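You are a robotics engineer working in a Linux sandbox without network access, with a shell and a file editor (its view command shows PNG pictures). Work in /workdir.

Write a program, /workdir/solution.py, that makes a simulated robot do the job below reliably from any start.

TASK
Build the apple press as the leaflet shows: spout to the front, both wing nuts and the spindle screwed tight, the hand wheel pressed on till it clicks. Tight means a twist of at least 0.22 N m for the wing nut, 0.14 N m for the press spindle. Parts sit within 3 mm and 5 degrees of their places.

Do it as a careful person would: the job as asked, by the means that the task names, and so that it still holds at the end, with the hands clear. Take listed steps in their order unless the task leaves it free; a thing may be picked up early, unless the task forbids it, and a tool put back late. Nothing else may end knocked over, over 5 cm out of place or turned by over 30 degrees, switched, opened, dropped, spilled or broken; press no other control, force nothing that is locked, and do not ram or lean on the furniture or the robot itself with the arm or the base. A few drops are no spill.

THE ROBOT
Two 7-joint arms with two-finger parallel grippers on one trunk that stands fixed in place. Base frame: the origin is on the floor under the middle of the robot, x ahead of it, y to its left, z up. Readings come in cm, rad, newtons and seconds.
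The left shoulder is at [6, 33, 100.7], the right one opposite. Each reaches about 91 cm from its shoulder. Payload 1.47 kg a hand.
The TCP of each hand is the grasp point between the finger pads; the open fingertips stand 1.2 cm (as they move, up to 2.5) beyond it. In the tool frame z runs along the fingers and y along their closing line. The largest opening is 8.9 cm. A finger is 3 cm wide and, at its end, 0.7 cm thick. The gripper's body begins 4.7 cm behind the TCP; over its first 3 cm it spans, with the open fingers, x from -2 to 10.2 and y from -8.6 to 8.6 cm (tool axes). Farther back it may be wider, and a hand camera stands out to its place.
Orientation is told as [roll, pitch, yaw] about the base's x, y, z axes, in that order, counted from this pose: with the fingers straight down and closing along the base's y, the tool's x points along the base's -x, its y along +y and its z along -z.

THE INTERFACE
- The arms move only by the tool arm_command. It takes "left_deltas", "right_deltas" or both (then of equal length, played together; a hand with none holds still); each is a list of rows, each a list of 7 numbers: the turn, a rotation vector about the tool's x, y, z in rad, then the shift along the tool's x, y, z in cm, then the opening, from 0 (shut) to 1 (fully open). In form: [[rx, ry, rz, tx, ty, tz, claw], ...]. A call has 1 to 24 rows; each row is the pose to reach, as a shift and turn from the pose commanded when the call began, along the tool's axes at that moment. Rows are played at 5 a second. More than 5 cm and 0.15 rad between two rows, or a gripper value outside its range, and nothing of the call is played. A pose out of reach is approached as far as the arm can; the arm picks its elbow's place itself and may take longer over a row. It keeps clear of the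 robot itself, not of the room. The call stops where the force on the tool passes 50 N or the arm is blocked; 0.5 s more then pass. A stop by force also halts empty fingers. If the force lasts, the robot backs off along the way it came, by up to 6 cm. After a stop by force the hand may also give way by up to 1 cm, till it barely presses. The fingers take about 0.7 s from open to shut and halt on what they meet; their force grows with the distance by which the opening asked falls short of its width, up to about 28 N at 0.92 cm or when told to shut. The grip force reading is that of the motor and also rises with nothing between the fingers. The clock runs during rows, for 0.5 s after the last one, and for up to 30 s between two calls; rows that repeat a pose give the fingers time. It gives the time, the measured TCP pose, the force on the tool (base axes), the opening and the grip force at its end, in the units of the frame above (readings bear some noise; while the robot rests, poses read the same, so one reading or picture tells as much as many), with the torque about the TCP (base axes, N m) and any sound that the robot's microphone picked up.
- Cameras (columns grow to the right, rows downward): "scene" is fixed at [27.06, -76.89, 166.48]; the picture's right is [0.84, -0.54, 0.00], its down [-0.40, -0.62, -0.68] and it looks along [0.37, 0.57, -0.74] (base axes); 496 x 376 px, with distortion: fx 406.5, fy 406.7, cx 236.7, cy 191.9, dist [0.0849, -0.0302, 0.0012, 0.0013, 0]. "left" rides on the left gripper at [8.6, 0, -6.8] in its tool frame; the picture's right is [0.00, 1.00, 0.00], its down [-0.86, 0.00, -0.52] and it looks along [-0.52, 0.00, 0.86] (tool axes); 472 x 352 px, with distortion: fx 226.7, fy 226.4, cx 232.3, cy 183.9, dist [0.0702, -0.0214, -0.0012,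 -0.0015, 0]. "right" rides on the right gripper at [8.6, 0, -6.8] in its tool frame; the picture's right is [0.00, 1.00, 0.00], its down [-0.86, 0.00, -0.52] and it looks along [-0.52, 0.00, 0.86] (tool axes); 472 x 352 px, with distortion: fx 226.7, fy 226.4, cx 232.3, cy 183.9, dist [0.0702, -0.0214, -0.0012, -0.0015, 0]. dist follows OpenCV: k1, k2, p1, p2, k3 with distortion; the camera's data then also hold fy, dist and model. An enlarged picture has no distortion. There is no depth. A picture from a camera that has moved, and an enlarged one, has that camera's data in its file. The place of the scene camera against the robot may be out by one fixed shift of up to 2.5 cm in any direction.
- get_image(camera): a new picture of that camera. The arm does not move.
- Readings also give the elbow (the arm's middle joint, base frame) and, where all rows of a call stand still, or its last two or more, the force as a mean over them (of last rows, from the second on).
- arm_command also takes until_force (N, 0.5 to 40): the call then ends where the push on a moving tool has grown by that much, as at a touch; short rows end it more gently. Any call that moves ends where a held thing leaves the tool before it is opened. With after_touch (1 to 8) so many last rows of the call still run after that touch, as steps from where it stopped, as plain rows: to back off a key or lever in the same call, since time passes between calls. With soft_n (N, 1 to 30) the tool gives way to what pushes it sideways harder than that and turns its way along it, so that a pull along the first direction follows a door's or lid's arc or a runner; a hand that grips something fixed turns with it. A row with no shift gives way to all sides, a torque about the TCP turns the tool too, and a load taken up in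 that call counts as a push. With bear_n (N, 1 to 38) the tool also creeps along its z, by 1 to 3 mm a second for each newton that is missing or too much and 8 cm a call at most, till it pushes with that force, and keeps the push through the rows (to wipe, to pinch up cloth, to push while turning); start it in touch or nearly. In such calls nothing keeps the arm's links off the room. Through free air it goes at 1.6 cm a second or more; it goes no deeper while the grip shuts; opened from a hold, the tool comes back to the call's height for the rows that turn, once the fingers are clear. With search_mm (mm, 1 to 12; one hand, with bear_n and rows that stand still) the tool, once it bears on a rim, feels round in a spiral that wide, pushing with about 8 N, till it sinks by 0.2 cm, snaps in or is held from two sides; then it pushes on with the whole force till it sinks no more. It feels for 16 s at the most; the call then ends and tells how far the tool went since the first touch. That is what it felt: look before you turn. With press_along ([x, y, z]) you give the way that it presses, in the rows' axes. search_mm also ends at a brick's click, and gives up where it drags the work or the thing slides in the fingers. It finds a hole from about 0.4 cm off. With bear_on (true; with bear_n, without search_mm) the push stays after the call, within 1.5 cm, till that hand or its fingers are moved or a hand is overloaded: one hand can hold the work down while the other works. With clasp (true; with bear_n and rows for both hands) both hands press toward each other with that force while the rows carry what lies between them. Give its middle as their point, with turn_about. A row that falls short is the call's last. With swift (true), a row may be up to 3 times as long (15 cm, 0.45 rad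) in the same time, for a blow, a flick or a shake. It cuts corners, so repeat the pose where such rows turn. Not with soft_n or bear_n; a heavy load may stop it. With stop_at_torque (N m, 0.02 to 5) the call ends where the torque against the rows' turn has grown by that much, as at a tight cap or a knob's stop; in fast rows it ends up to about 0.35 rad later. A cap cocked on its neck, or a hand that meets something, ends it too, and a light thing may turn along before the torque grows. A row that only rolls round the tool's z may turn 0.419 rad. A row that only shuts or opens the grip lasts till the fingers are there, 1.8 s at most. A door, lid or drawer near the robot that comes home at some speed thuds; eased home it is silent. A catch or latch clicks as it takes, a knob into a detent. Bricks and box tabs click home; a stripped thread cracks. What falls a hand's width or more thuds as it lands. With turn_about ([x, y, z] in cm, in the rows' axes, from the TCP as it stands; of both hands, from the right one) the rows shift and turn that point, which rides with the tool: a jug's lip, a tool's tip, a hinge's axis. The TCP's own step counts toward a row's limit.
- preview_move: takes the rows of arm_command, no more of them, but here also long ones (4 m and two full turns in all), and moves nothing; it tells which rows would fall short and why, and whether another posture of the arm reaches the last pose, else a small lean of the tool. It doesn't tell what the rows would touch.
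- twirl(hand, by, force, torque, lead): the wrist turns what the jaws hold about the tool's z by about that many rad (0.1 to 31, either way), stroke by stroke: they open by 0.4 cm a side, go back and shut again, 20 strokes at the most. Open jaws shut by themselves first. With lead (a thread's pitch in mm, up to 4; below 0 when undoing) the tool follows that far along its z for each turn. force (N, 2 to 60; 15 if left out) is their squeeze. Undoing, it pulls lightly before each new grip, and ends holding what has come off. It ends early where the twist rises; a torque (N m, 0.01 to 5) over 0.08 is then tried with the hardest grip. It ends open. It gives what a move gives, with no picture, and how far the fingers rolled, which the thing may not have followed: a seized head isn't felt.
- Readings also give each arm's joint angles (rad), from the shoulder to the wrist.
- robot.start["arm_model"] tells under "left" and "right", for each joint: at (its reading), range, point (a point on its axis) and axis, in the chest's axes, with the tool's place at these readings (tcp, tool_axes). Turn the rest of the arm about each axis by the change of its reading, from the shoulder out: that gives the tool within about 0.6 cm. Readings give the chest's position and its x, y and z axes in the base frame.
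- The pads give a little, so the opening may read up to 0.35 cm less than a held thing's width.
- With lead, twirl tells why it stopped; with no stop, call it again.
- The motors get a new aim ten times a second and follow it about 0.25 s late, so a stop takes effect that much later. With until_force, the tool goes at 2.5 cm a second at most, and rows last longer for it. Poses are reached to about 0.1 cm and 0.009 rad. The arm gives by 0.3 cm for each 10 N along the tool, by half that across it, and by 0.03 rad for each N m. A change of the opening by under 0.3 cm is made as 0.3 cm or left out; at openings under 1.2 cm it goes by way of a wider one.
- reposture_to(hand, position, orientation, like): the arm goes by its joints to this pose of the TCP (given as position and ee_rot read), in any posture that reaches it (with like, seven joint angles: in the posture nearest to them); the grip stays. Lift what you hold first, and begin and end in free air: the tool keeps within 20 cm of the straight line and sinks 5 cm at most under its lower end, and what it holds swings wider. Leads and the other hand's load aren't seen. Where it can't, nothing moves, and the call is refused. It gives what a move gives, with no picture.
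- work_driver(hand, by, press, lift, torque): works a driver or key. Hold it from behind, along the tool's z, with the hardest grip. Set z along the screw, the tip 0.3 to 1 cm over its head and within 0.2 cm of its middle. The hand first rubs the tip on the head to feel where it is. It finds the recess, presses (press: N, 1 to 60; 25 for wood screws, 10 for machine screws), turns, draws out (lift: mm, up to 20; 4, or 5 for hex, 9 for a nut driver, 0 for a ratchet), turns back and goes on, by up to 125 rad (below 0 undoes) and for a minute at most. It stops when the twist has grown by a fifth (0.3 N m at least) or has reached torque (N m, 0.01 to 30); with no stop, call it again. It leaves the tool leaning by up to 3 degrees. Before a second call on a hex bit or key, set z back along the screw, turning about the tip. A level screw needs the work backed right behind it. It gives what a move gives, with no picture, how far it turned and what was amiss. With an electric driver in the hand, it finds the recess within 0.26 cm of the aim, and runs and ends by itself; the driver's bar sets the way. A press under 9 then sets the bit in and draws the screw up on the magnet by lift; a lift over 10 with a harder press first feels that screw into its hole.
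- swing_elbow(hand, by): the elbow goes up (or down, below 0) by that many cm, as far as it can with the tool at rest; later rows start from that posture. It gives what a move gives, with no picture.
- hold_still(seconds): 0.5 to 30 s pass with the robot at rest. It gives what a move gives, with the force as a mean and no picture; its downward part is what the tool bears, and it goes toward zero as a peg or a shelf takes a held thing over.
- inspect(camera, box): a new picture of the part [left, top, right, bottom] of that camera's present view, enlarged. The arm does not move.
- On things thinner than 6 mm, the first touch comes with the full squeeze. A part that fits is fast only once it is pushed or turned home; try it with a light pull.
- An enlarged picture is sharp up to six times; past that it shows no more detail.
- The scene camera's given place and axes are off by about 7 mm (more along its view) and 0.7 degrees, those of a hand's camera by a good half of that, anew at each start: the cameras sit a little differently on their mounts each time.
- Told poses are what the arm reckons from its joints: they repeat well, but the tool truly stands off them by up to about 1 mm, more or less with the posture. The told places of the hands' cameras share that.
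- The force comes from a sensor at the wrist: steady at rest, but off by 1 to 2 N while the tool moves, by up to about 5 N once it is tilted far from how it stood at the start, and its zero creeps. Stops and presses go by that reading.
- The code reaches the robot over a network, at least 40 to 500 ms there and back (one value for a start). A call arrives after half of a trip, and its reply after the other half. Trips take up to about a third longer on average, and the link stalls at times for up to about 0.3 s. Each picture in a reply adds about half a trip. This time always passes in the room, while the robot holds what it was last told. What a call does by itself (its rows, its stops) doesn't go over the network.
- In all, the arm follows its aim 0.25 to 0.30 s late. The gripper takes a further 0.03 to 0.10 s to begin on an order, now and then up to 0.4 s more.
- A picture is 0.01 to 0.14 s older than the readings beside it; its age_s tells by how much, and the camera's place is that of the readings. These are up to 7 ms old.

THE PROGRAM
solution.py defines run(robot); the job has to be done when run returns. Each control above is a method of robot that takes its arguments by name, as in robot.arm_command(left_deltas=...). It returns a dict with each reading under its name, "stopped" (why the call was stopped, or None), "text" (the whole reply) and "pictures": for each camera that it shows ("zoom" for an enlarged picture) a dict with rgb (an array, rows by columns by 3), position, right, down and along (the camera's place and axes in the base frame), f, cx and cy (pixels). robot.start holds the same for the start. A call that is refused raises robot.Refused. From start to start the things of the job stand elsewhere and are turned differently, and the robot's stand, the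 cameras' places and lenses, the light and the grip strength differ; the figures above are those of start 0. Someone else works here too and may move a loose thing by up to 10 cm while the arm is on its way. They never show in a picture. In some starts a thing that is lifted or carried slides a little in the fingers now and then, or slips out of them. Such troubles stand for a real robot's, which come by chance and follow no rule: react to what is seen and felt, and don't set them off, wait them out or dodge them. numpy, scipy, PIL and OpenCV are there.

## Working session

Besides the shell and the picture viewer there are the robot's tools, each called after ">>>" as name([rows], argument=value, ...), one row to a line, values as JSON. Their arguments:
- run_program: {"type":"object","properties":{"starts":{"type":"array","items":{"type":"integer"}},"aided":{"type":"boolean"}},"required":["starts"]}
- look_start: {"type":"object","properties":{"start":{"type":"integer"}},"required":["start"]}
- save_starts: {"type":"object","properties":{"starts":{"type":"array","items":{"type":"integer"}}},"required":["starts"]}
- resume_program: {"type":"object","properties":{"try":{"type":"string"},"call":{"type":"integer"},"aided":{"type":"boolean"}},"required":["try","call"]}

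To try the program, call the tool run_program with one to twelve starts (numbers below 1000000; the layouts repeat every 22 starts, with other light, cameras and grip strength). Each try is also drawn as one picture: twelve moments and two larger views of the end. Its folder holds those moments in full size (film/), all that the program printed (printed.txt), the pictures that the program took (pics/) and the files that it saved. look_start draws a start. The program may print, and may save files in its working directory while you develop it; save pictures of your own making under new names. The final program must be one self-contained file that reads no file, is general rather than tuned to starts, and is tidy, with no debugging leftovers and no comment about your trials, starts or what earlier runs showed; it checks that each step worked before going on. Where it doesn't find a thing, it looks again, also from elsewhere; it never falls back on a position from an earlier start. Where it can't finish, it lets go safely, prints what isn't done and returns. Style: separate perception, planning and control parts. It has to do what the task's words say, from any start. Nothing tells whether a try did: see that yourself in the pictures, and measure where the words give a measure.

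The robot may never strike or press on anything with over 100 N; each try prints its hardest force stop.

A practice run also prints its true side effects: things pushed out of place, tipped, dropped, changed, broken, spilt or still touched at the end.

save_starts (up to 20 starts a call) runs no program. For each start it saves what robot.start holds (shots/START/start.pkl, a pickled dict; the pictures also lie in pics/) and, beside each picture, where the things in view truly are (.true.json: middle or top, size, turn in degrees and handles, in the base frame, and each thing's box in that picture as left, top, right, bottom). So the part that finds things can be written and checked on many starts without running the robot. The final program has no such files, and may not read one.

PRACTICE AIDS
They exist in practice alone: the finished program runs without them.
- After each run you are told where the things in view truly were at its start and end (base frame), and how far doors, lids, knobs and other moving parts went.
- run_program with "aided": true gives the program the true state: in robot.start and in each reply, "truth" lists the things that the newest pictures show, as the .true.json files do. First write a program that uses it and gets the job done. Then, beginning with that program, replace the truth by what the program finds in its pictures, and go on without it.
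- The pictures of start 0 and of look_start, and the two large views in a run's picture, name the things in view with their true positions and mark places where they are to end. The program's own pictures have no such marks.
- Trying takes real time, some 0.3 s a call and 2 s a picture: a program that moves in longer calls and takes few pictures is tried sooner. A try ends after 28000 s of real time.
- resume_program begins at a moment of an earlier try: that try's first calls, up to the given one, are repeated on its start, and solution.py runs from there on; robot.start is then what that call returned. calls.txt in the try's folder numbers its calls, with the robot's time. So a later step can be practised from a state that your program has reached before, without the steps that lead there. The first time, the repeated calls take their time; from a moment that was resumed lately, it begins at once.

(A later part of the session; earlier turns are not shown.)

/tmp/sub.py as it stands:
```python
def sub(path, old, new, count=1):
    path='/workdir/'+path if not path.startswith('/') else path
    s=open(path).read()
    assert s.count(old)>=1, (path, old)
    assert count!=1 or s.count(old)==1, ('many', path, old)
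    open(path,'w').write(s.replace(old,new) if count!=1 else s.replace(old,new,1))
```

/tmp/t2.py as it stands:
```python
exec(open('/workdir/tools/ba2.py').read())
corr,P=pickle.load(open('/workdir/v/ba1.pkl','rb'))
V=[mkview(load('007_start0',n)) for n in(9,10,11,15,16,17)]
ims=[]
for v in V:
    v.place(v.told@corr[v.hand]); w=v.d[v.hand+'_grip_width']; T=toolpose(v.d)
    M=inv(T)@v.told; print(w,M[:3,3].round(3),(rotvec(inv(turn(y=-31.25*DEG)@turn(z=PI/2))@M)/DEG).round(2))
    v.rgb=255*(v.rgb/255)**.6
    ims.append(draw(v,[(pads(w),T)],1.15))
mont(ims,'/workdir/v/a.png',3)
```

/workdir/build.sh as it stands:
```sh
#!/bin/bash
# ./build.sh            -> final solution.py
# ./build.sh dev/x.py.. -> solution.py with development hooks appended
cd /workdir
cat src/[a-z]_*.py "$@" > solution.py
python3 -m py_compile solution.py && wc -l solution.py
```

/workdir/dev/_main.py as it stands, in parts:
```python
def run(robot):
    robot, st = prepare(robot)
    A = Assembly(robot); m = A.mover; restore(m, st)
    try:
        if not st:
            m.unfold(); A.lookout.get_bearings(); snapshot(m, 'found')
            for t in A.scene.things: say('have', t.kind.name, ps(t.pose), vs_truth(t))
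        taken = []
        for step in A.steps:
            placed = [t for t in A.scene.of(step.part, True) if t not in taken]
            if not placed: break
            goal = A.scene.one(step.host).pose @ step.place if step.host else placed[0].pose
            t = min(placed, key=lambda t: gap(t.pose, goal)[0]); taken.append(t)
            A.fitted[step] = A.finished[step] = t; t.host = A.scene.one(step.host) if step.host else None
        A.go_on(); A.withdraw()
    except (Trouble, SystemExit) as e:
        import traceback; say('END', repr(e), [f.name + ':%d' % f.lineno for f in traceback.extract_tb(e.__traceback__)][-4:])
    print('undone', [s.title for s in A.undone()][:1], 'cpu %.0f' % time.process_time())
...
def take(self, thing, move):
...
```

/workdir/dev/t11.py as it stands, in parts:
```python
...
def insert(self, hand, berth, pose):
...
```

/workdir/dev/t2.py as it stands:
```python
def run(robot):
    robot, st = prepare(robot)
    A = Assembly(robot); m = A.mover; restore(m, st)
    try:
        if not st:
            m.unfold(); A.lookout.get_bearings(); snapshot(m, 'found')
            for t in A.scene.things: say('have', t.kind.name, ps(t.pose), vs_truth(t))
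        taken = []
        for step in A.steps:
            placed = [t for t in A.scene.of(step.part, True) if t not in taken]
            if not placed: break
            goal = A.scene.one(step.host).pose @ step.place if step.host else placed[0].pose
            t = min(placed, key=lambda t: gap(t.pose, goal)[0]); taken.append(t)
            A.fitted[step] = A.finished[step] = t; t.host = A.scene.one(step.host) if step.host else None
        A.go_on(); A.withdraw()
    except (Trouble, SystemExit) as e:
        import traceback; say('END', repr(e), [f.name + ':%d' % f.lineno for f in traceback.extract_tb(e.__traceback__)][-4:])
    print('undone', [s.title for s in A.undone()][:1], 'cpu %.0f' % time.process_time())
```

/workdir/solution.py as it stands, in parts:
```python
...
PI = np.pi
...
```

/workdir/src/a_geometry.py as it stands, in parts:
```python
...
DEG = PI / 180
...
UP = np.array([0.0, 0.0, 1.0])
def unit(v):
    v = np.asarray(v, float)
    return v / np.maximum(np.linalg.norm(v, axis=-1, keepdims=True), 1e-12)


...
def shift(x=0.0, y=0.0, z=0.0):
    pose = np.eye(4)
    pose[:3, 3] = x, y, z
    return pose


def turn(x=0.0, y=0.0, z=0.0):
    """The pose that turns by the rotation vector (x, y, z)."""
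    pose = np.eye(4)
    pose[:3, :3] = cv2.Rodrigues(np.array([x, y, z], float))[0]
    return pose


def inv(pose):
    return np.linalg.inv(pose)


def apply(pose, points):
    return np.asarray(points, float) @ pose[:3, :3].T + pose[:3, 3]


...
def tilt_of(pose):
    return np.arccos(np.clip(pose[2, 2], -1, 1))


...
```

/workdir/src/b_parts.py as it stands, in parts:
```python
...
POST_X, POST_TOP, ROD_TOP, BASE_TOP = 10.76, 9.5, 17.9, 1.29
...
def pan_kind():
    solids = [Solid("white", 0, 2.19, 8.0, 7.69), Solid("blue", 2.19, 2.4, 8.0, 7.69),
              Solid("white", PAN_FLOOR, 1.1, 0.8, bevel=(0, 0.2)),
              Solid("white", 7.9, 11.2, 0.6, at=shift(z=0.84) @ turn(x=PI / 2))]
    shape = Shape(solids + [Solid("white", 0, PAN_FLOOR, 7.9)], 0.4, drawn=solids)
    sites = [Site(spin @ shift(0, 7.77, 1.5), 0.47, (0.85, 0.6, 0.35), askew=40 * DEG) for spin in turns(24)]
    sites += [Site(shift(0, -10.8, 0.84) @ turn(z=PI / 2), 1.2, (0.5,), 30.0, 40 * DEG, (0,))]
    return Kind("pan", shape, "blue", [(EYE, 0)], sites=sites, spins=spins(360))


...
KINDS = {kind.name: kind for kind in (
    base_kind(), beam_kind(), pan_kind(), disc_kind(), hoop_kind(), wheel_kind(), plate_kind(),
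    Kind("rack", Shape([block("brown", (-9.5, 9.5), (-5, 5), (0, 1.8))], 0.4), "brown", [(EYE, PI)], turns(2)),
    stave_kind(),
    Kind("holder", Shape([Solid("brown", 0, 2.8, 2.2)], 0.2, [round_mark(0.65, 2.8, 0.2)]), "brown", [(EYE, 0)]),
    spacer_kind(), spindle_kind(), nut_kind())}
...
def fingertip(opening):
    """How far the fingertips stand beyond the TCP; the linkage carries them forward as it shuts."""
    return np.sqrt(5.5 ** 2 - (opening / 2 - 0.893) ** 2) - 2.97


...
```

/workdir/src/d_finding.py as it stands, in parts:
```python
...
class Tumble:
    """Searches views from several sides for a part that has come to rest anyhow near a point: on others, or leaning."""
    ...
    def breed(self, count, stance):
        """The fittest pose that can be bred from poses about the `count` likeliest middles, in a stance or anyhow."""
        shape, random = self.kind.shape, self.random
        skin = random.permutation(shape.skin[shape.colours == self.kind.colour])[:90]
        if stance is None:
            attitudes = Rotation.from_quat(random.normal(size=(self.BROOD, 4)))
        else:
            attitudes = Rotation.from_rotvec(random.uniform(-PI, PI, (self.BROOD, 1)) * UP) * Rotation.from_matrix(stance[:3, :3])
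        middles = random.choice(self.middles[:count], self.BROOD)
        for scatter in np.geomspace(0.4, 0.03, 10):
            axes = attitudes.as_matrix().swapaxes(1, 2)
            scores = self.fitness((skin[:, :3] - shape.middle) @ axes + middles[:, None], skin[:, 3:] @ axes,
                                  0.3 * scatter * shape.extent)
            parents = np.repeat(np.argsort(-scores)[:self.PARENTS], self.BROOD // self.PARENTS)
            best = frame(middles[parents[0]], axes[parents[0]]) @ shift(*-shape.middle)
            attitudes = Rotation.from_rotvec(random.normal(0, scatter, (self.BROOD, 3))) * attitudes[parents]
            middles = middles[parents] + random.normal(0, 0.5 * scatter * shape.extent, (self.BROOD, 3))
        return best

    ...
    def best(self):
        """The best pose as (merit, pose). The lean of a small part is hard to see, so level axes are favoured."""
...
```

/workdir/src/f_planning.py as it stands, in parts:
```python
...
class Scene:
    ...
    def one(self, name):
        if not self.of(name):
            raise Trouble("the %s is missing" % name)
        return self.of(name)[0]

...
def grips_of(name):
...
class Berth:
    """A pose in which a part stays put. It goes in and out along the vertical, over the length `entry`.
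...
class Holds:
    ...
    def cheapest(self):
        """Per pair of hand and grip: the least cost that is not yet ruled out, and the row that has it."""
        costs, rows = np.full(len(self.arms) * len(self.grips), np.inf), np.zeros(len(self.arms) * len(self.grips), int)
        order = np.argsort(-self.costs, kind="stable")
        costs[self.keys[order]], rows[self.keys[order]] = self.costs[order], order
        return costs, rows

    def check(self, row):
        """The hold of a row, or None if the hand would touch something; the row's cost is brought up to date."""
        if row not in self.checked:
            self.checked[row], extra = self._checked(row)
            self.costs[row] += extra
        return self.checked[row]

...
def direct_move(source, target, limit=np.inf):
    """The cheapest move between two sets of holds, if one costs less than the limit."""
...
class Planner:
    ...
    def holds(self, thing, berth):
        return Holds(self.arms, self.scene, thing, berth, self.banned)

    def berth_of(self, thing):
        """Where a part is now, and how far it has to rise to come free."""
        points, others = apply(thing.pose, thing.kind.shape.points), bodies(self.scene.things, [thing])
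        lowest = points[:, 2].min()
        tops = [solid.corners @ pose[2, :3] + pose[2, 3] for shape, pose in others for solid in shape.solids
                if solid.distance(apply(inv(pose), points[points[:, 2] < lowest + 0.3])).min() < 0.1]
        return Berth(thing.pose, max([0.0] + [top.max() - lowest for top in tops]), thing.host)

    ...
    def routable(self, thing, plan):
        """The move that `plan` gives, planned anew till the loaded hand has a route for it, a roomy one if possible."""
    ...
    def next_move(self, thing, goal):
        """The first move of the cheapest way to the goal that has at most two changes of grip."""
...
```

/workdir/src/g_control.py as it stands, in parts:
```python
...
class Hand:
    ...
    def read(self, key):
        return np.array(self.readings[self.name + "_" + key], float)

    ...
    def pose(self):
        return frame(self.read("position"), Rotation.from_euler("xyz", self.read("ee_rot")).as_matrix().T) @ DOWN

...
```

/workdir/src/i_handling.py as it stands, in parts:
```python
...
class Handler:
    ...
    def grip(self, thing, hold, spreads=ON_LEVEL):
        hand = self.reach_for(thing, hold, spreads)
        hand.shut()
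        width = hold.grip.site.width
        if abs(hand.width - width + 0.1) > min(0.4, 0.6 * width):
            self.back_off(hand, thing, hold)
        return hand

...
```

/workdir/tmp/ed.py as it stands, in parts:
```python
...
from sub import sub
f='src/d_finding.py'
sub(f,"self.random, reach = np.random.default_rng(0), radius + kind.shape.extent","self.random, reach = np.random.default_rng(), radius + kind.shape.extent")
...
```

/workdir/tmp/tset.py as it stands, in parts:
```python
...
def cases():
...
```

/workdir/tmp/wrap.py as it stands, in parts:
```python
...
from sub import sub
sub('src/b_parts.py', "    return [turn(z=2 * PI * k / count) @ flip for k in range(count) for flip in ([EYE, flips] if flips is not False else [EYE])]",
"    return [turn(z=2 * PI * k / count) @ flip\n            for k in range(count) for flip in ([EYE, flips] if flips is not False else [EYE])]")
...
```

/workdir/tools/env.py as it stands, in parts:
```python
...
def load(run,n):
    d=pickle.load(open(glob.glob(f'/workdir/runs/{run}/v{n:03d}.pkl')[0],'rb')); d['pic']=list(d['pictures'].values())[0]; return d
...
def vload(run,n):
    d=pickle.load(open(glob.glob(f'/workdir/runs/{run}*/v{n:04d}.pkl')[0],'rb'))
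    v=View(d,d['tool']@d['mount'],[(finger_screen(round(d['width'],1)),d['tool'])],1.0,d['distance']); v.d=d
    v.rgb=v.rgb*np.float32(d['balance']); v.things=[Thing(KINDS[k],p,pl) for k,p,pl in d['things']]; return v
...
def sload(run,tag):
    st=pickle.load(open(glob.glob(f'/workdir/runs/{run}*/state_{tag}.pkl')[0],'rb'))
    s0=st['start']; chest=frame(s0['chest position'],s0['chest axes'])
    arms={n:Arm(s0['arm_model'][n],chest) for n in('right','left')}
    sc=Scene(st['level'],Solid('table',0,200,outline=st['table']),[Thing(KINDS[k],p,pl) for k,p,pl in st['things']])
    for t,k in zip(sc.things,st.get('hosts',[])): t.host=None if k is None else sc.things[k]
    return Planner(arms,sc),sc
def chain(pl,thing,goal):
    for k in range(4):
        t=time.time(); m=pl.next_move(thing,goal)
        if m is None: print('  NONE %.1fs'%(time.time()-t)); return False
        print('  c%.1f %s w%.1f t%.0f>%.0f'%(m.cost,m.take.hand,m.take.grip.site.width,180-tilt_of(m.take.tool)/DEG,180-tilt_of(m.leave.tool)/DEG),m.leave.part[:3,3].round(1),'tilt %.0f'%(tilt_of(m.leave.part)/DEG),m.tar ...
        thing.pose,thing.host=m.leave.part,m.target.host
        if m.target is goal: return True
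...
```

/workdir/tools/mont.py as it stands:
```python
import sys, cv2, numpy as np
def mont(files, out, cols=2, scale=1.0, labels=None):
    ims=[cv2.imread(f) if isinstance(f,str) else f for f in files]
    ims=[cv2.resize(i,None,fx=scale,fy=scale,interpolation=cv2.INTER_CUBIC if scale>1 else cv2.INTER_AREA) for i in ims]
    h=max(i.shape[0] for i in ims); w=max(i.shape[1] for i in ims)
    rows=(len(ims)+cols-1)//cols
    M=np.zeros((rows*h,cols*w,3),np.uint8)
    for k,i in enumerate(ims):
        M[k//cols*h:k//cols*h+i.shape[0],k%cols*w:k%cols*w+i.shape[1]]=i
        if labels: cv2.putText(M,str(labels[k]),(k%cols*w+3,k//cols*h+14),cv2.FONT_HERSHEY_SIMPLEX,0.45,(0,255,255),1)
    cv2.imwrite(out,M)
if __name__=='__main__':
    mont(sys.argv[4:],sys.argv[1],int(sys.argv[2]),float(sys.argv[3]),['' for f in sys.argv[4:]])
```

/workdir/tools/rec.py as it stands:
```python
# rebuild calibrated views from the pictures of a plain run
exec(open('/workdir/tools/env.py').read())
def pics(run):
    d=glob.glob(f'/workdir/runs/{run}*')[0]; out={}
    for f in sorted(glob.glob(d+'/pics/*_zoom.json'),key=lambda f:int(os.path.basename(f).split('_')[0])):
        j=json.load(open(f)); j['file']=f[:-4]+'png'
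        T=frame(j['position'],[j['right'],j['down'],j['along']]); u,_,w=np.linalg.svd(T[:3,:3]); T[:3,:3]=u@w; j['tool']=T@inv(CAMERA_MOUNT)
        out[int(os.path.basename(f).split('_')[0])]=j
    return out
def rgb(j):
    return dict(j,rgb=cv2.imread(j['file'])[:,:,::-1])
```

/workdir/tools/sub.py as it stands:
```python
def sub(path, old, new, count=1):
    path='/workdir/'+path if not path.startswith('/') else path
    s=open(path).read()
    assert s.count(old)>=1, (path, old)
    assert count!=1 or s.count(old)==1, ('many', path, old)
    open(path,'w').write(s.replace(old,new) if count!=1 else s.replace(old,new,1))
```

```bash
cd /workdir && for r in 040_start25 040_start27 040_start29 040_start30 040_start32 041_start31 041_start33 041_start45 041_start47 057_start14; do grep -h 'routable pan\|grasp pan' runs/$r/log.txt | awk '/routable/{printf "\n%s %s %s %s %s: ", "'$r'",$1,$4,$5,$7; n=$1; gsub(/[][]/,"",n)} /grasp/{printf "%s tilt %s; ", $1, $NF}'; done; echo; for x in 041_start33:168 041_start33:195 041_start45:171 041_start45:190 057_start14:172 040_start25:169 040_start29:153 041_start47:169 041_start31:221; do r=${x%%:*}; n=${x##*:}; python3 - $r $n <<'EOF'
import sys
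exec(open('/workdir/tools/env.py').read())
r,n=sys.argv[1],int(sys.argv[2]); v=vload(r,n); pan=[t for t in v.things if t.kind.name=='pan'][0]
g=inv(pan.pose)@v.d['tool']; tips=apply(g,np.array([[x,0,fingertip(0.4)] for x in (-1.5,0,1.5)]))
l=[l for l in open(f'/workdir/runs/{r}/full.txt') if l.startswith('[%d]'%(n-1))]
print(r,n,'tips z',tips[:,2],'r',np.hypot(*tips[:,:2].T),'az %.0f'%(np.arctan2(g[1,3],g[0,3])/DEG),l[0].split('->')[1][-75:].strip())
EOF
done
```

```text
040_start25 [161] c1.0 left t0>0: [169] tilt 1); [173] tilt 1); 
040_start27 [159] c1.8 left t8>8: [169] tilt 0); [177] tilt 3); 
040_start29 [141] c1.0 left t0>0: [153] tilt 1); [159] tilt 2); 
040_start30 [144] c2.7 right t15>15: [153] tilt 1); [157] tilt 1); 
040_start32 [156] c1.0 left t0>0: [165] tilt 1); 
040_start32 [173] c1.0 left t0>0: [181] tilt 1); [187] tilt 1); 
041_start31 [212] c1.0 left t0>0: [221] tilt 1); [225] tilt 1); 
041_start33 [158] c6.1 left t8>8: [168] tilt 0); 
041_start33 [186] c2.2 left t8>8: [195] tilt 4); [200] tilt 4); 
041_start45 [159] c1.0 left t0>0: [171] tilt 1); 
041_start45 [182] c1.7 left t8>8: [190] tilt 4); [196] tilt 4); 
041_start47 [160] c1.0 left t0>0: [169] tilt 1); [173] tilt 1); 
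057_start14 [158] c3.6 left t8>8: [172] tilt 4); [179] tilt 5); 
041_start33 168 tips z [0.728 0.917 1.105] r [7.898 7.775 7.934] az 163 0.005, 0.131, 3.073] w0.3 F[-0.5, -0.3, -2.0] T[-0.16, -0.04, -0.01] g25.4
041_start33 195 tips z [0.746 0.937 1.128] r [7.905 7.769 7.916] az 122 [-0.005, 0.127, -0.885] w0.3 F[0.0, 0.8, -2.5] T[-0.24, 0.16, -0.01] g25.8
041_start45 171 tips z [0.681 0.681 0.681] r [7.911 7.772 7.919] az -120 6] [0.007, 0.0, 0.997] w0.32 F[0.0, -0.2, -2.1] T[0.14, 0.18, -0.01] g25.2
041_start45 190 tips z [0.634 0.833 1.032] r [7.89  7.769 7.931] az -122 0.001, 0.133, 2.054] w0.32 F[-0.1, -0.1, -2.3] T[-0.07, 0.17, -0.01] g25.2
057_start14 172 tips z [0.78  0.976 1.172] r [7.892 7.771 7.931] az 122 .007, 0.131, -1.456] w0.36 F[-0.1, -0.3, -2.9] T[-0.01, 0.19, -0.01] g25.7
040_start25 169 tips z [0.669 0.666 0.663] r [7.91  7.768 7.913] az -120 [0.005, -0.002, 0.967] w0.32 F[0.1, 0.0, -2.1] T[0.11, 0.19, -0.01] g25.8
040_start29 153 tips z [0.693 0.693 0.693] r [7.913 7.773 7.921] az -120 .64] [0.0, 0.002, 1.047] w0.32 F[-0.8, 0.3, -3.1] T[0.06, 0.06, 0.0] g25.2
041_start47 169 tips z [0.654 0.651 0.648] r [7.91  7.768 7.914] az -120 67] [0.004, 0.0, 0.965] w0.32 F[0.3, 0.5, -2.4] T[0.03, 0.19, -0.01] g25.2
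041_start31 221 tips z [0.603 0.603 0.603] r [7.911 7.77  7.916] az -120 67] [0.007, 0.0, 1.035] w0.31 F[0.4, -0.5, -2.3] T[0.18, 0.22, 0.01] g25.4
```

```bash
cd /workdir && python3 - <<'EOF'
exec(open('/workdir/tools/rec.py').read())
P=pics('056_start14'); pan=shift(76.5,21.1,74.0)@turn(z=67*DEG)@shift(0,1.6)
g=inv(shift(z=1.5)@pan)@P[216]['tool']; tips=apply(g,np.array([[x,0,fingertip(0.4)] for x in (-1.5,0,1.5)]))
print('tips z',tips[:,2],'r',np.hypot(*tips[:,:2].T),'az %.0f'%(np.arctan2(g[1,3],g[0,3])/DEG),180-tilt_of(g)/DEG)
for gr in grips_of('pan'):
    if gr.site is KINDS['pan'].sites[0]:
        tips=apply(gr.tool,np.array([[x,0,fingertip(0.47)] for x in (-1.5,0,1.5)]))
        if gr.tool[0,0]>0: print('%.0f'%(180-tilt_of(gr.tool)/DEG),gr.cost,tips[:,2],tips[1,0].round(2))
EOF
grep -h 'routable pan' runs/0[345]*/log.txt | awk '{print $4,$5,$7}' | sort | uniq -c | sort -k4 | awk '{printf "%s:%s %s x%s; ",$4,$2,$3,$1}'
```

```text
tips z [0.653 0.854 1.054] r [8.111 7.976 8.116] az 122 7.690946566216297
38 1.45 [0.689 1.602 2.515] 1.12
38 1.5 [0.614 1.527 2.44 ] 0.61
38 1.95 [0.888 1.801 2.714] 0.97
30 1.0 [0.48 1.23 1.98] 0.73
30 1.0 [0.447 1.197 1.947] 0.18
30 1.5 [0.697 1.447 2.197] 0.61
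22 1.0 [0.563 1.137 1.711] 0.69
22 1.0 [0.603 1.177 1.751] 0.13
22 1.5 [0.794 1.368 1.942] 0.6
15 0.5 [0.532 0.92  1.309] 0.16
15 1.0 [0.662 1.05  1.438] 0.64
15 1.0 [0.774 1.162 1.55 ] 0.09
15 1.5 [0.903 1.291 1.68 ] 0.57
8 0.5 [0.527 0.723 0.918] 0.61
8 0.5 [0.709 0.905 1.101] 0.08
8 1.0 [0.775 0.97  1.166] 0.57
8 1.0 [0.957 1.153 1.349] 0.05
8 1.5 [1.022 1.218 1.414] 0.54
0 0.0 [0.65 0.65 0.65] 0.0
0 0.5 [0.9 0.9 0.9] 0.0
0 1.0 [1.15 1.15 1.15] 0.0
8 0.5 [0.918 0.723 0.527] -0.61
8 0.5 [1.101 0.905 0.709] -0.08
8 1.0 [1.166 0.97  0.775] -0.57
8 1.0 [1.349 1.153 0.957] -0.05
8 1.5 [1.414 1.218 1.022] -0.54
15 0.5 [1.309 0.92  0.532] -0.16
15 1.0 [1.438 1.05  0.662] -0.64
15 1.0 [1.55  1.162 0.774] -0.09
15 1.5 [1.68  1.291 0.903] -0.57
22 1.0 [1.711 1.137 0.563] -0.69
22 1.0 [1.751 1.177 0.603] -0.13
22 1.5 [1.942 1.368 0.794] -0.6
30 1.0 [1.98 1.23 0.48] -0.73
30 1.0 [1.947 1.197 0.447] -0.17
30 1.5 [2.197 1.447 0.697] -0.61
37 1.45 [2.515 1.602 0.689] -1.12
37 1.5 [2.44  1.527 0.614] -0.61
37 1.95 [2.714 1.801 0.888] -0.97
t0>0:c1.8 left x1; t0>0:c0.1 left x3; t0>0:c0.9 left x3; t0>0:c1.0 left x18; t15>15:c2.7 right x3; t22>22:c3.5 left x1; t22>22:c3.4 left x2; t8>8:c1.7 left x1; t8>8:c2.2 left x1; t8>8:c3.6 left x1; t8>8:c6.1 left x1; t8>8:c1.8 left x2; 
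```

```bash
cd /workdir && python3 - <<'EOF'
import sys
sys.path.insert(0,'tools')
from sub import sub
sub('src/b_parts.py',"0.47, (0.85, 0.6, 0.35), askew=40 * DEG)","0.47, (0.85, 0.75, 0.6, 0.35), askew=40 * DEG)")
EOF
cat res.sh; sed -n 178,188p runs/056_start14/calls.txt; ls runs/057_start14/state*; cat > tmp/pp.py <<'EOF'
exec(open('/workdir/tools/env.py').read())
pl,sc=sload('057','base_within_reach')
base=sc.one('base'); pan=sc.one('pan')
t=time.time(); chain(pl,pan,Berth(base.pose@shift(z=BASE_TOP),1.3,base))
base.pose=shift(62.9,-7.0,sc.level)@turn(z=-83*DEG)
up=unit(np.array([-0.086,0.064,0.994])); pan.pose=shift(67.55,-3.58,76.1)@turn(*np.cross(UP,up))@turn(z=-40*DEG); pan.host=None
print(pan.pose[2,:3],pl.berth_of(pan).entry)
goal=Berth(base.pose@shift(z=BASE_TOP),1.3,base)
m=pl.routable(pan,lambda:pl.next_move(pan,goal)); print(m.cost,m.take.hand,m.target is goal,m.take.grip.cost)
chain(pl,pan,goal)
EOF
python3 tmp/pp.py
```

```text
#!/bin/bash
# ./res.sh RUN TAG [LAST] [main]  -> solution.py that goes on from a snapshot; prints the call number
cd /workdir
python3 - "$@" <<'P' > dev/_state.py
import sys,pickle,zlib,base64
run,tag=sys.argv[1:3]; last=sys.argv[3] if len(sys.argv)>3 else None
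st=pickle.load(open(f'runs/{run}/state_{tag}.pkl','rb'))
print('STATE = %r\nFIRST, LAST = %r, %r'%(base64.b64encode(zlib.compress(pickle.dumps(st))).decode(),tag,last))
print('resume',run,'call',st['calls'],file=sys.stderr)
P
./build.sh dev/hooks.py ${4:-dev/t2.py} dev/_state.py
178 420.1 s arm_command
179 421.6 s arm_command
180 423.2 s arm_command
181 423.3 s inspect
182 427.2 s arm_command
183 432.3 s arm_command
184 433.9 s hold_still
185 435.3 s arm_command
186 438.1 s arm_command
187 438.2 s inspect
188 441.2 s arm_command
runs/057_start14/state_base_within_reach.pkl
runs/057_start14/state_basket_disc.pkl
runs/057_start14/state_found.pkl
runs/057_start14/state_juice_pan.pkl
runs/057_start14/state_stave_1.pkl
runs/057_start14/state_stave_2.pkl
runs/057_start14/state_stave_3.pkl
runs/057_start14/state_stave_4.pkl
runs/057_start14/state_stave_5.pkl
runs/057_start14/state_stave_6.pkl
runs/057_start14/state_stave_7.pkl
runs/057_start14/state_stave_8.pkl
  c4.5 left w0.5 t8>8 [63.3 -7.9 75.3] tilt 0 True 1.8s
[0.107 0.006 0.994] 0.04524461087285658
1.3440459707183654 left True 0.0
  c1.3 left w0.5 t6>0 [62.9 -7.  75.3] tilt 0 True 1.2s
```

```bash
cd /workdir && cat > tmp/pp.py <<'EOF'
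exec(open('/workdir/tools/env.py').read())
pl,sc=sload('057','base_within_reach')
base=sc.one('base'); pan=sc.one('pan'); goal=Berth(base.pose@shift(z=BASE_TOP),1.3,base)
def tips(gr): return apply(gr.tool,np.array([[x,0,fingertip(0.47)] for x in (-1.5,0,1.5)]))[:,2]
for gr in grips_of('pan'):
    if gr.site is KINDS['pan'].sites[0] and gr.tool[0,0]>0 and gr.tool[0,2]>=0 and tilt_of(gr.tool)>2.8: print('%.0f'%(180-tilt_of(gr.tool)/DEG),gr.cost,tips(gr))
S,T=pl.holds(pan,pl.berth_of(pan)),pl.holds(pan,goal)
m=direct_move(S,T); print(m.cost,m.take.grip.cost,tips(m.take.grip),m.take.tool[:3,3],m.leave.tool[:3,3])
G=len(S.grips); a,ra=S.cheapest(); b,rb=T.cheapest()
for k in np.argsort(a+b)[:400]:
    if np.isfinite(a[k]+b[k]): S.check(ra[k]); T.check(rb[k])
a,ra=S.cheapest(); b,rb=T.cheapest()
for k in np.argsort(a+b)[:14]:
    g=S.grips[k%G]; print(k//G,'%.1f %.1f'%(a[k],b[k]),g.cost,tips(g),'az %.0f'%(np.arctan2(g.tool[1,3],g.tool[0,3])/DEG))
EOF
python3 tmp/pp.py
```

```text
15 1.0 [0.517 0.905 1.293]
15 1.0 [0.532 0.92  1.309]
15 1.5 [0.662 1.05  1.438]
15 1.5 [0.774 1.162 1.55 ]
15 2.0 [0.903 1.291 1.68 ]
8 0.5 [0.527 0.723 0.918]
8 0.5 [0.561 0.756 0.952]
8 1.0 [0.626 0.822 1.017]
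8 1.0 [0.709 0.905 1.101]
8 1.5 [0.775 0.97  1.166]
8 1.5 [0.957 1.153 1.349]
8 2.0 [1.022 1.218 1.414]
0 0.0 [0.65 0.65 0.65]
0 0.5 [0.75 0.75 0.75]
0 1.0 [0.9 0.9 0.9]
0 1.5 [1.15 1.15 1.15]
4.491933866023904 0.5 [0.918 0.723 0.527] [76.327 14.034 77.191] [59.945 -0.879 78.481]
1 1.4 3.1 0.5 [0.918 0.723 0.527] az -148
1 1.5 3.0 1.0 [0.709 0.905 1.101] az 122
1 1.9 3.5 1.0 [1.017 0.822 0.626] az -148
1 2.0 3.5 1.5 [0.957 1.153 1.349] az 122
1 3.1 3.3 1.0 [1.309 0.92  0.532] az -124
1 2.4 4.1 1.5 [1.166 0.97  0.775] az -148
1 1.5 5.0 1.0 [1.101 0.905 0.709] az 122
1 2.8 4.0 1.0 [0.517 0.905 1.293] az -120
1 3.6 3.4 1.5 [1.55  1.162 0.774] az -124
1 2.0 5.5 1.5 [1.349 1.153 0.957] az 122
1 2.9 4.6 2.0 [1.414 1.218 1.022] az -148
1 3.3 4.6 1.5 [0.662 1.05  1.438] az -120
1 3.6 4.6 1.5 [1.438 1.05  0.662] az -120
1 4.1 4.7 2.0 [1.68  1.291 0.903] az -121
```

```bash
cd /workdir && python3 - <<'EOF'
exec(open('/workdir/tools/env.py').read())
st=pickle.load(open('runs/057_start14/state_base_within_reach.pkl','rb'))
i=[k for k,t in enumerate(st['things']) if t[0]=='pan'][0]
hosts=[None if h is None else h-(h>i) for h in st['hosts']]; del hosts[i]; del st['things'][i]; st['hosts']=hosts
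st['things']=[(k,shift(62.9,-7.0,st['level'])@turn(z=-83*DEG) if k=='base' else p,pl) for k,p,pl in st['things']]
st['calls']=183; st['hands']['left']=(*st['hands']['left'][:2],0.0)
pickle.dump(st,open('runs/057_start14/state_slip.pkl','wb'))
EOF
sed 's/        taken = \[\]/        taken = []; A.lookout.last_seen["pan"] = m.hands["left"].pose[:3, 3] + (3, -7, 0); say(A.lookout.last_seen)/' dev/t2.py > dev/_main.py; ./res.sh 057_start14 slip juice_pan dev/_main.py; python3 -c "import solution"
```

```text
2954 solution.py
resume 057_start14 call 183
```

>>> resume_program(try="056_start14", call=183, aided=true)

```text
start 14: the program ran to its end; ended at 564 s after 47 calls; force stops 0; side effects: none; picture: runs/058_start14/film.png
truly, at the start (base frame, cm): apple press base middle [73.1, -6.5, 82.9], turned -86.0 degrees; juice pan middle [76.5, 21.1, 75.2], turned 67.0 degrees; basket disc middle [77.9, -31.5, 75.6], turned -94.0 degrees; basket stave middle [54.0, 28.1, 78.3], turned -91.0 degrees; basket stave middle [53.9, 23.5, 78.3], turned -91.0 degrees; basket stave middle [53.8, 18.9, 78.3], turned -91.0 degrees; basket stave middle [53.7, 14.3, 78.3], turned -91.0 degrees; basket stave middle [60.4, 28.0, 78.3], turned -91.0 degrees; basket stave middle [60.3, 23.4, 78.3], turned -91.0 degrees; basket stave middle [60.2, 18.8, 78.3], turned -91.0 degrees; basket stave middle [60.1, 14.2, 78.3], turned -91.0 degrees; basket hoop middle [75.2, -53.6, 74.8], turned -145.0 degrees; pressing plate middle [78.6, 44.6, 77.1], turned -44.0 degrees; cross beam middle [56.1, -6.0, 75.6], turned -104.0 degrees; brass spacer middle [52.3, -37.1, 76.0], turned 169.0 degrees; brass spacer middle [52.2, -24.2, 76.0], turned -48.0 degrees
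truly, at the end (base frame, cm): apple press base middle [62.9, -7.0, 82.9], turned -83.0 degrees; juice pan middle [61.3, -7.3, 76.5], turned -82.0 degrees; basket disc middle [77.9, -31.5, 75.6], turned -94.0 degrees; basket stave middle [54.0, 28.1, 78.3], turned -91.0 degrees; basket stave middle [53.9, 23.5, 78.3], turned -91.0 degrees; basket stave middle [53.8, 18.9, 78.3], turned -91.0 degrees; basket stave middle [53.7, 14.3, 78.3], turned -91.0 degrees; basket stave middle [60.4, 28.0, 78.3], turned -91.0 degrees; basket stave middle [60.3, 23.4, 78.3], turned -91.0 degrees; basket stave middle [60.2, 18.8, 78.3], turned -91.0 degrees; basket stave middle [60.1, 14.2, 78.3], turned -91.0 degrees; basket hoop middle [75.2, -53.6, 74.8], turned -145.0 degrees; pressing plate middle [78.6, 44.6, 77.1], turned -44.0 degrees; cross beam middle [64.0, 42.1, 75.6], turned -30.0 degrees; brass spacer middle [52.3, -37.1, 76.0], turned 169.0 degrees; brass spacer middle [52.2, -24.2, 76.0], turned -48.0 degrees
undone ['basket disc'] cpu 38
```

```bash
cd /workdir; grep -v 'travel\|arm_command\|reposture\|hold_still\|inspect' runs/058_start14/log.txt | cut -c1-200; sed -n 440,480p src/f_planning.py; sed -n '/def route/,/^def /p' src/f_planning.py | head -60
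```

```text
[183] {'pan': array([71.83, -3.83, 87.72])}
[183] ===== juice pan cpu 1
[189] tumble pan 0.91 [67.5  -3.7  76.06] y-40.5 t5.7 [66.495 -5.022 77.18 ] [-0.087  0.047  0.995] [([66.5, -5.0, 77.2], -40.0, 6)]
[189] look_near pan lacks 0
[189] routable pan c2.3 left w0.5 t6>0 [67.5  -3.7  76.06] y-40.5 t5.7 -> [62.9  -7.   75.29] y-83.0 t0.0 base
[193] refit pan sup 0.63 n507 [ 0.011 -0.026  0.   ] [-0.    0.    0.08] err [ 0.01 -0.05 -0.02] yaw -0.4 (true tilt 6)
[198] grasp pan sup 0.76 n270 tool-frame [-0.053 -0.003  0.166] [-0.04 -0.11 -0.36] w 0.44 err [-0.07  0.02 -0.03] yaw 0.1 (true tilt 6)
[202] grasp pan sup 0.75 n271 tool-frame [0.006 0.001 0.017] [-0.12  0.12 -0.  ] w 0.44 err [-0.03 -0.03 -0.04] yaw 0.1 (true tilt 1)
[203] refit base sup 0.52 n127 [ 0.154 -0.129 -0.008] [0.   0.   0.11] err [ 0.15 -0.13  0.04] yaw 0.1 (true tilt 0)
[205] lower pan proud -0.05 [ 0.025  0.009 -0.046] [-0.06  0.08 -0.01] [-0.3 -0.3 -1.3] [ 0.06  0.13 -0.02] err [-0.01 -0.12 -0.06] yaw 0.1 (true tilt 0)
[208] refit pan sup 0.84 n516 [-0.007  0.017  0.   ] [ 0.    0.   -0.06] err [-0.04 -0.01 -0.02] yaw 0.1 (true tilt 0)
[208] fit_part misfit [-0.007  0.017  0.   ] [-0.   -0.   -0.06]
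[216] refit base sup 0.65 n693 [-0.058  0.142  0.   ] [0.   0.   0.23] err [0.1  0.01 0.04] yaw 0.3 (true tilt 0)
[216] compare pan [0.03 0.15] y-0.4 true [0.13 0.17]
[221] refit pan sup 0.73 n491 [-0.148  0.104  0.   ] [-0.  -0.   0.2] err [-0.03  0.07 -0.02] yaw -0.1 (true tilt 0)
[227] nudge pan right w0.5
[230] refit base sup 0.66 n657 [-0.099  0.144  0.   ] [0.   0.   0.16] err [0.05 0.01 0.04] yaw 0.3 (true tilt 0)
[230] compare pan [-0.02 -0.05] y0.4 true [ 0.07 -0.02]
[230] SNAPSHOT juice_pan
[230] END SystemExit() ['run:2949', 'go_on:2752', 'attempt:2737', 'work_on:2915']

    def free_ground(self, hand, tool, balls, but):
        """A tool pose just over a free part of the table, leaning as the tool does now, and its posture."""
        scene, arm = self.scene, self.arms[hand]
        low = carried(tool, balls)
        height = tool[2, 3] - (low[:, 2] - low[:, 3]).min() + scene.level + 2 * HOVER
        cells = lattice(4.0, 100, 100, 0) + UP * height
        cells = cells[scene.table.distance(cells) < -7]
        poses = np.vstack([shifted(spin @ shift(*-tool[:3, 3]) @ tool, cells) for spin in turns(6)])
        joints, good = arm.solve(poses)
        poses, joints = poses[good], joints[good]
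        lowered, good = arm.solve(shifted(poses, -3 * HOVER * UP), joints)
        room = np.where(good, room_at(arm, lowered, balls, bodies(scene.things, but), -np.inf), 0)
        if not (room > 1.0).any():
            raise Trouble("no free place on the table")
        k = np.argmin(np.where(room > 1.0,
                               arm.strain(joints) - room + 0.02 * np.linalg.norm((poses - tool)[:, :3, 3], axis=1), np.inf))
        return poses[k], joints[k]

    def exits(self, arm, end, later_balls, obstacles, floor, margins):
        """Ends of straight ways from a pose to where the later balls, too, are in free air, as (length, pose, joints).

        The ways keep the first of the margins that any of them can keep. Roomy ones end well before they have to.
        """
        def is_free(pose):
            return clearance(carried(pose, later_balls), obstacles, floor) > TRANSIT_CLEARANCE + 0.1

        @functools.cache
        def course(number):
            poses = shifted(tool, lengths[:, None] * ways[number])
            postures, good = arm.solve(poses, joints)
            room = clearance(np.concatenate([carried(poses, balls), arm.forearm(postures)], 1), obstacles, self.scene.level)
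            return poses, postures, np.where(good & (np.abs(np.diff(postures, axis=0, prepend=[joints])).max(1) < 0.08),
                                             room, -np.inf)

        (tool, joints, balls), lengths = end, np.arange(0.5, 24, 0.5)
        inward = unit((arm.shoulder - tool[:3, 3]) * (1, 1, 0))
        ways = unit([UP, UP + 0.35 * inward, UP - tool[:3, 2], UP + inward, -tool[:3, 2], 0.3 * UP + inward]
                    + [(x, y, 1) for x, y in polygon(0.2, 8)])
        start = clearance(carried(tool, balls), obstacles, self.scene.level)
        found = [(0.0, tool, joints)] if is_free(tool) else []
    def route(self, hand, start, goal, but=(), roomy=False):
        """A straight way out, postures to swing through, and the pose from which the goal is reached straight.

        Start and goal are each given as (tool pose, joints, balls of the hand). If it can, the route stays above all
        loose things, wherever they may stand by now; a roomy route has to, and passes nothing narrowly.
        """
        arm, obstacles = self.arms[hand], bodies(self.scene.things, but)
        balls = start[2] if start[2] is goal[2] else np.vstack([start[2], goal[2]])
        for floor in self.scene.level + np.array([LOOSE_HEIGHT] if roomy else [LOOSE_HEIGHT, 0]):
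            outs = self.exits(arm, start, balls, obstacles, floor, ROOMY if roomy else TIGHT + (-0.4,))
            ins = self.exits(arm, goal, balls, obstacles, floor, ROOMY if roomy else TIGHT)
            for out, into in sorted(itertools.product(outs, ins), key=lambda pair: pair[0][0] + pair[1][0])[:300]:
                if swing_is_free(arm, out[2], into[2], balls, obstacles, floor):
                    return out[1], [out[2], into[2]], into[1]
            for out, into in itertools.product(outs[::-1][:4], ins[::-1][:4]):
                high = (out[2] + into[2]) / 2
                high[1:6] = -0.35, 0, 1.9, 0, 1.2
                if all(swing_is_free(arm, end[2], high, balls, obstacles, floor) for end in (out, into)):
                    return out[1], [out[2], high, into[2]], into[1]
        raise Trouble("no free route for the %s hand" % hand)

    def viewpoints(self, hand, point, distance, balls):
        """Free tool poses from which the hand's camera looks at a point, as (cost, yaw, pose, joints)."""
        arm, poses, views = self.arms[hand], [], []
        for yaw, bearing, lean in itertools.product(np.arange(0, 360, 20) * DEG, np.arange(0, 360, 90) * DEG, (0, 15, 30)):
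            if lean or not bearing:
                camera = turn(z=yaw + bearing) @ turn(x=lean * DEG) @ turn(z=-bearing) @ FLIP
                poses.append(shift(*point) @ camera @ shift(z=-distance) @ inv(CAMERA_MOUNT))
                views.append((lean, yaw))
        poses = np.array(poses)
        joints, good = arm.solve(poses)
        good[good] = room_at(arm, joints[good], balls, bodies(self.scene.things), self.scene.level + LOOSE_HEIGHT) > 2.5
        costs = arm.strain(joints) + np.array(views)[:, 0] / 25
        return sorted(((costs[k], views[k][1], poses[k], joints[k]) for k in np.flatnonzero(good)), key=lambda e: e[0])


def posts_of(base):
```

```bash
cd /workdir && for r in 033_start7 034_start11 036_start9 040_start27 040_start32 041_start45 043_start45 047_start31 051_start44 051_start48; do grep -h -B12 "TROUBLE Lost('the [a-z]* slipped" runs/$r/log.txt 2>/dev/null | grep 'routable\|TROUBLE\|left the tool\|DROP' | sed "s/^/$r /" | cut -c1-190; done
```

```text
033_start7 [495] routable beam c3.5 left w3.4 t30>30 [64.04 35.98 74.  ] y179.9 t0.0 -> [ 65.91 -15.48  87.52] y105.7 t0.0 base
033_start7 [507] arm_command {} -> stopped in row 6 (left hand): the held thing left the tool; the commanded pose is now the measured one
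033_start7 [507] TROUBLE Lost('the beam slipped') ['pass_through:1845', 'follow:1835', 'rows:1829', 'call:1823']
034_start11 [468] routable spacer c0.7 right w2.2 t8>8 [ 63.8  -38.54  74.02] y135.0 t0.0 -> [62.04  1.17 83.51] y-156.0 t0.0 base
034_start11 [481] arm_command {} -> stopped in row 6 (right hand): the held thing left the tool; the commanded pose is now the measured one
034_start11 [481] TROUBLE Lost('the spacer slipped') ['pass_through:1845', 'follow:1835', 'rows:1829', 'call:1823']
034_start11 [713] routable wheel c0.2 right w2.6 t0>0 [ 60.59 -49.97  74.02] y129.3 t0.0 -> [63.75 -9.44 92.52] y-167.8 t0.0 spindle
034_start11 [723] arm_command {} -> stopped in row 5 (right hand): the held thing left the tool; the commanded pose is now the measured one
034_start11 [723] TROUBLE Lost('the wheel slipped') ['pass_through:1845', 'follow:1835', 'rows:1829', 'call:1823']
036_start9 [694] routable spindle c5.8 right w1.0 t10>1 [ 62.56 -36.18  74.58] y-17.5 t81.5 -> [ 62.03 -35.52  74.58] y120.0 t81.5 None
036_start9 [704] arm_command {} -> stopped in row 5 (right hand): the held thing left the tool; the commanded pose is now the measured one
036_start9 [704] TROUBLE Lost('the spindle slipped') ['pass_through:1853', 'follow:1843', 'rows:1837', 'call:1831']
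040_start27 [504] routable beam c2.1 left w3.4 t22>22 [64.03 50.04 74.01] y-180.0 t0.0 -> [63.81 -8.98 87.52] y88.6 t0.0 base
040_start27 [516] arm_command {} -> stopped in row 5 (left hand): the held thing left the tool; the commanded pose is now the measured one
040_start27 [516] TROUBLE Lost('the beam slipped') ['pass_through:1843', 'follow:1833', 'rows:1827', 'call:1821']
040_start27 [703] routable wheel c0.2 right w2.6 t0>0 [ 57.89 -51.17  74.01] y134.6 t0.0 -> [63.81 -8.96 92.42] y146.6 t0.0 spindle
040_start27 [714] arm_command {} -> heard: thud | stopped in row 5 (right hand): the held thing left the tool; the commanded pose is now the measured one
040_start27 [714] TROUBLE Lost('the wheel slipped') ['pass_through:1843', 'follow:1833', 'rows:1827', 'call:1821']
040_start32 [156] routable pan c1.0 left w0.5 t0>0 [78.09 14.44 73.99] y-87.7 t0.0 -> [ 65.75 -14.14  75.28] y-83.2 t0.0 base
040_start32 [166] arm_command {} -> stopped in row 5 (left hand): the held thing left the tool; the commanded pose is now the measured one
040_start32 [166] TROUBLE Lost('the pan slipped') ['pass_through:1843', 'follow:1833', 'rows:1827', 'call:1821']
040_start32 [201] routable disc c1.1 right w3.2 t8>8 [ 78.18 -37.8   73.99] y-8.5 t0.0 -> [ 65.92 -14.37  75.68] y6.7 t0.0 pan
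040_start32 [210] arm_command {} -> stopped in row 7 (right hand): the held thing left the tool; the commanded pose is now the measured one
040_start32 [210] TROUBLE Lost('the disc slipped') ['pass_through:1843', 'follow:1833', 'rows:1827', 'call:1821']
040_start32 [415] routable hoop c1.1 right w1.6 t0>0 [ 80.44 -58.88  73.99] y85.4 t0.0 -> [ 65.89 -14.27  82.36] y96.9 t0.0 disc
040_start32 [427] arm_command {} -> stopped in row 5 (right hand): the held thing left the tool; the commanded pose is now the measured one
040_start32 [427] TROUBLE Lost('the hoop slipped') ['pass_through:1843', 'follow:1833', 'rows:1827', 'call:1821']
040_start32 [519] routable beam c3.2 left w3.4 t30>30 [66.02 44.04 73.99] y0.1 t0.0 -> [ 65.69 -14.22  87.51] y-83.1 t0.0 base
040_start32 [532] arm_command {} -> heard: thud | stopped in row 16 (left hand): the held thing left the tool; the commanded pose is now the measured one
040_start32 [532] TROUBLE Lost('the beam slipped') ['pass_through:1843', 'follow:1833', 'rows:1827', 'call:1821']
041_start45 [299] routable stave c1.2 right w0.8 t0>0 [53.69 10.02 74.62] y93.2 t0.0 -> [ 62.1  -13.71  76.3 ] y52.3 t0.0 disc
041_start45 [310] arm_command {} -> stopped in row 10 (right hand): the held thing left the tool; the commanded pose is now the measured one
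041_start45 [310] TROUBLE Lost('the stave slipped') ['pass_through:1843', 'follow:1833', 'rows:1827', 'call:1821']
047_start31 [447] routable stave c12.4 right w3.2 t30>60 [58.73 18.34 76.39] y166.8 t90.0 -> [53.88 17.55 74.69] y-100.1 t0.0 rack
047_start31 [454] TROUBLE Trouble('the stave stands otherwise than was planned for') ['carry:2436', 'take:2368', 'grip:2360', 'reach_for:2346']
047_start31 [454] routable stave c12.4 right w3.2 t30>60 [58.88 18.3  76.39] y-6.9 t90.0 -> [53.88 17.55 74.69] y79.9 t0.0 rack
047_start31 [465] arm_command {} -> heard: thud | stopped in row 22 (right hand): the held thing left the tool; the commanded pose is now the measured one
047_start31 [465] TROUBLE Lost('the stave slipped') ['pass_through:1934', 'follow:1924', 'rows:1918', 'call:1912']
051_start44 [457] routable hoop c2.7 right w1.6 t15>15 [ 85.16 -52.85  74.04] y50.8 t0.0 -> [ 65.48 -12.53  82.39] y104.6 t0.0 disc
051_start44 [465] arm_command {} -> stopped in row 5 (right hand): the held thing left the tool; the commanded pose is now the measured one
051_start44 [465] TROUBLE Lost('the hoop slipped') ['pass_through:1950', 'follow:1940', 'rows:1934', 'call:1928']
051_start48 [426] routable plate c1.3 left w3.2 t22>23 [73.17 29.36 74.  ] y179.9 t0.0 -> [ 65.44 -18.46  78.89] y136.6 t0.0 base
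051_start48 [439] arm_command {} -> heard: thud | stopped in row 14 (left hand): the held thing left the tool; the commanded pose is now the measured one
051_start48 [439] TROUBLE Lost('the plate slipped') ['pass_through:1950', 'follow:1940', 'rows:1934', 'call:1928']
```

```bash
cd /workdir && python3 - <<'EOF'
import sys
sys.path.insert(0,'tools')
from sub import sub
sub('src/d_finding.py',"""            attitudes = Rotation.from_rotvec(random.uniform(-PI, PI, (self.BROOD, 1)) * UP) * Rotation.from_matrix(stance[:3, :3])
""","""            yaws = random.uniform(-PI, PI, (self.BROOD, 1))
            attitudes = Rotation.from_rotvec(yaws * UP) * Rotation.from_matrix(stance[:3, :3])
""")
EOF
awk 'length>126{print FILENAME":"FNR": "$0}' src/[a-z]_*.py; ./build.sh && python3 -c "import solution" && cp solution.py solution_059.py; sed -n '/^class Tumble/,/^def sockets/p' solution.py; cat > tmp/g14.py <<'EOF'
exec(open('tmp/tset.py').read())
for tag,vs,kind,p,tab,lev,oth in [cases()[k] for k in (3,8)]:
    val,pose=Tumble(vs,kind,p,12,tab,lev,oth).best(); print(tag,'%.2f'%val,apply(pose,kind.shape.middle))
EOF
python3 tmp/g14.py
```

```text
2773 solution.py
class Tumble:
    """Searches views from several sides for a part that has come to rest anyhow near a point: on others, or leaning."""

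    STEP, HEIGHT, BROOD, PARENTS = 0.5, 20.0, 1500, 100

    def __init__(self, views, kind, point, radius, table, level, others):
        self.views, self.kind, self.level, self.others = views, kind, level, others
        self.random, reach = np.random.default_rng(), radius + kind.shape.extent
        centre = np.array([*point[:2], level + self.HEIGHT / 2 - 1])
        cells = centre + lattice(self.STEP, reach, reach, self.HEIGHT / 2)
        near = [(shape, at) for shape, at in others
                if np.linalg.norm(apply(at, shape.middle) - point) < 1.5 * reach + shape.extent]
        room, side = gaps(cells, level, near), 1 + 2 * int(reach / self.STEP)
        self.corner, self.room = cells[0], room.reshape(side, side, -1)
        ground = lattice(1.0, reach + 8, reach + 8, 0) + (*point[:2], level)
        self.votes = [self.colour_votes(view, ground[table.distance(ground) < 0]) for view in views]
        cells = cells[(np.abs(cells - point)[:, :2].max(1) < radius) & (room > 0) & (room < kind.shape.extent)]
        shares = sum(sample(view.blurred(np.maximum(image, 0), 0.3 * kind.shape.extent), view.project(cells))
                     * view.covers(cells) for view, image in zip(views, self.votes))
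        self.middles = cells[np.argsort(-shares)]

    def colour_votes(self, view, ground):
        """Per pixel, from -1 to 1, how much its colour speaks for an unknown part of the kind over the ground."""
        explained = view.grown(view.silhouettes(self.others, self.kind.colour) | view.silhouettes(view.riders), 0.25)
        inside = cv2.fillConvexPoly(np.zeros_like(explained), cv2.convexHull(view.project(ground).astype(np.int32)), 1)
        tint, doubt = view.tint(self.kind.colour), 1 - 0.5 * view.silhouettes(self.others)
        return np.float32(inside * (1 - explained) * (tint - (1 - tint) * doubt))

    def fitness(self, points, normals, blur):
        """For sets of points on the part's skin, the votes that they cover, less how far they float or sink in."""
        room = ndimage.map_coordinates(self.room, np.moveaxis(points - self.corner, 2, 0) / self.STEP,
                                       order=1, mode="nearest")
        scores = -0.15 * np.abs(room.min(1))
        for view, image in zip(self.views, self.votes):
            facing = np.maximum((unit(view.eye - points) * normals).sum(2), 0)
            scores += (facing * sample(view.blurred(view.grown(image, blur), blur), view.project(points))).mean(1)
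        return scores

    def breed(self, count, stance):
        """The fittest pose that can be bred from poses about the `count` likeliest middles, in a stance or anyhow."""
        shape, random = self.kind.shape, self.random
        skin = random.permutation(shape.skin[shape.colours == self.kind.colour])[:90]
        if stance is None:
            attitudes = Rotation.from_quat(random.normal(size=(self.BROOD, 4)))
        else:
            yaws = random.uniform(-PI, PI, (self.BROOD, 1))
            attitudes = Rotation.from_rotvec(yaws * UP) * Rotation.from_matrix(stance[:3, :3])
        middles = random.choice(self.middles[:count], self.BROOD)
        for scatter in np.geomspace(0.4, 0.03, 10):
            axes = attitudes.as_matrix().swapaxes(1, 2)
            scores = self.fitness((skin[:, :3] - shape.middle) @ axes + middles[:, None], skin[:, 3:] @ axes,
                                  0.3 * scatter * shape.extent)
            parents = np.repeat(np.argsort(-scores)[:self.PARENTS], self.BROOD // self.PARENTS)
            best = frame(middles[parents[0]], axes[parents[0]]) @ shift(*-shape.middle)
            attitudes = Rotation.from_rotvec(random.normal(0, scatter, (self.BROOD, 3))) * attitudes[parents]
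            middles = middles[parents] + random.normal(0, 0.5 * scatter * shape.extent, (self.BROOD, 3))
        return best

    def rated(self, pose, spreads, reach):
        """A pose fitted anew, as (merit, pose); one in which the part rests on nothing has no merit."""
        fitted = fit(self.views, self.kind.shape, pose, spreads, reach, self.others)
        points = apply(fitted.pose, self.kind.shape.points)
        sound = (abs(gaps(points, self.level, self.others).min()) < 0.45
                 and sum(v.covers(points).all() for v in self.views) > 1)
        return merit(self.views, self.kind, fitted, self.others) if sound else 0.0, fitted.pose

    def best(self):
        """The best pose as (merit, pose). The lean of a small part is hard to see, so level axes are favoured."""
        shape, found, stances = self.kind.shape, [], itertools.cycle(stance for stance, _ in self.kind.stances)
        starts = [(count, None) for count in (30, 100, 100, 300, 300, 1000, 3000)]
        starts += zip((300, 1000, 1000, 3000, 10000, 30000), stances)
        for start in starts:
            pose = fit(self.views, shape, self.breed(*start), ANY_WAY, 0.4, self.others).pose
            pose = settle(self.views, self.kind, pose, 0.15, self.others).pose
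            found.append((*self.rated(pose, ANY_WAY, 0.12), 0))
            for level_axes in (1, 2):
                up = pose[:3, np.argsort(np.abs(pose[2, :3]))[level_axes:]]
                lean = np.cross(unit(up @ up[2]), UP)
                found.append((*self.rated(about(apply(pose, shape.middle), turn(*lean)) @ pose, NEAR_UPRIGHT, 0.4),
                              level_axes))
        return max(found, key=lambda entry: entry[0] + min(0.06, 0.25 / shape.extent) * entry[2])[:2]


def sockets(kind, things):
14_367 0.82 [66.717 -4.877 77.286]
046_349 0.97 [64.112 19.796 75.904]
```

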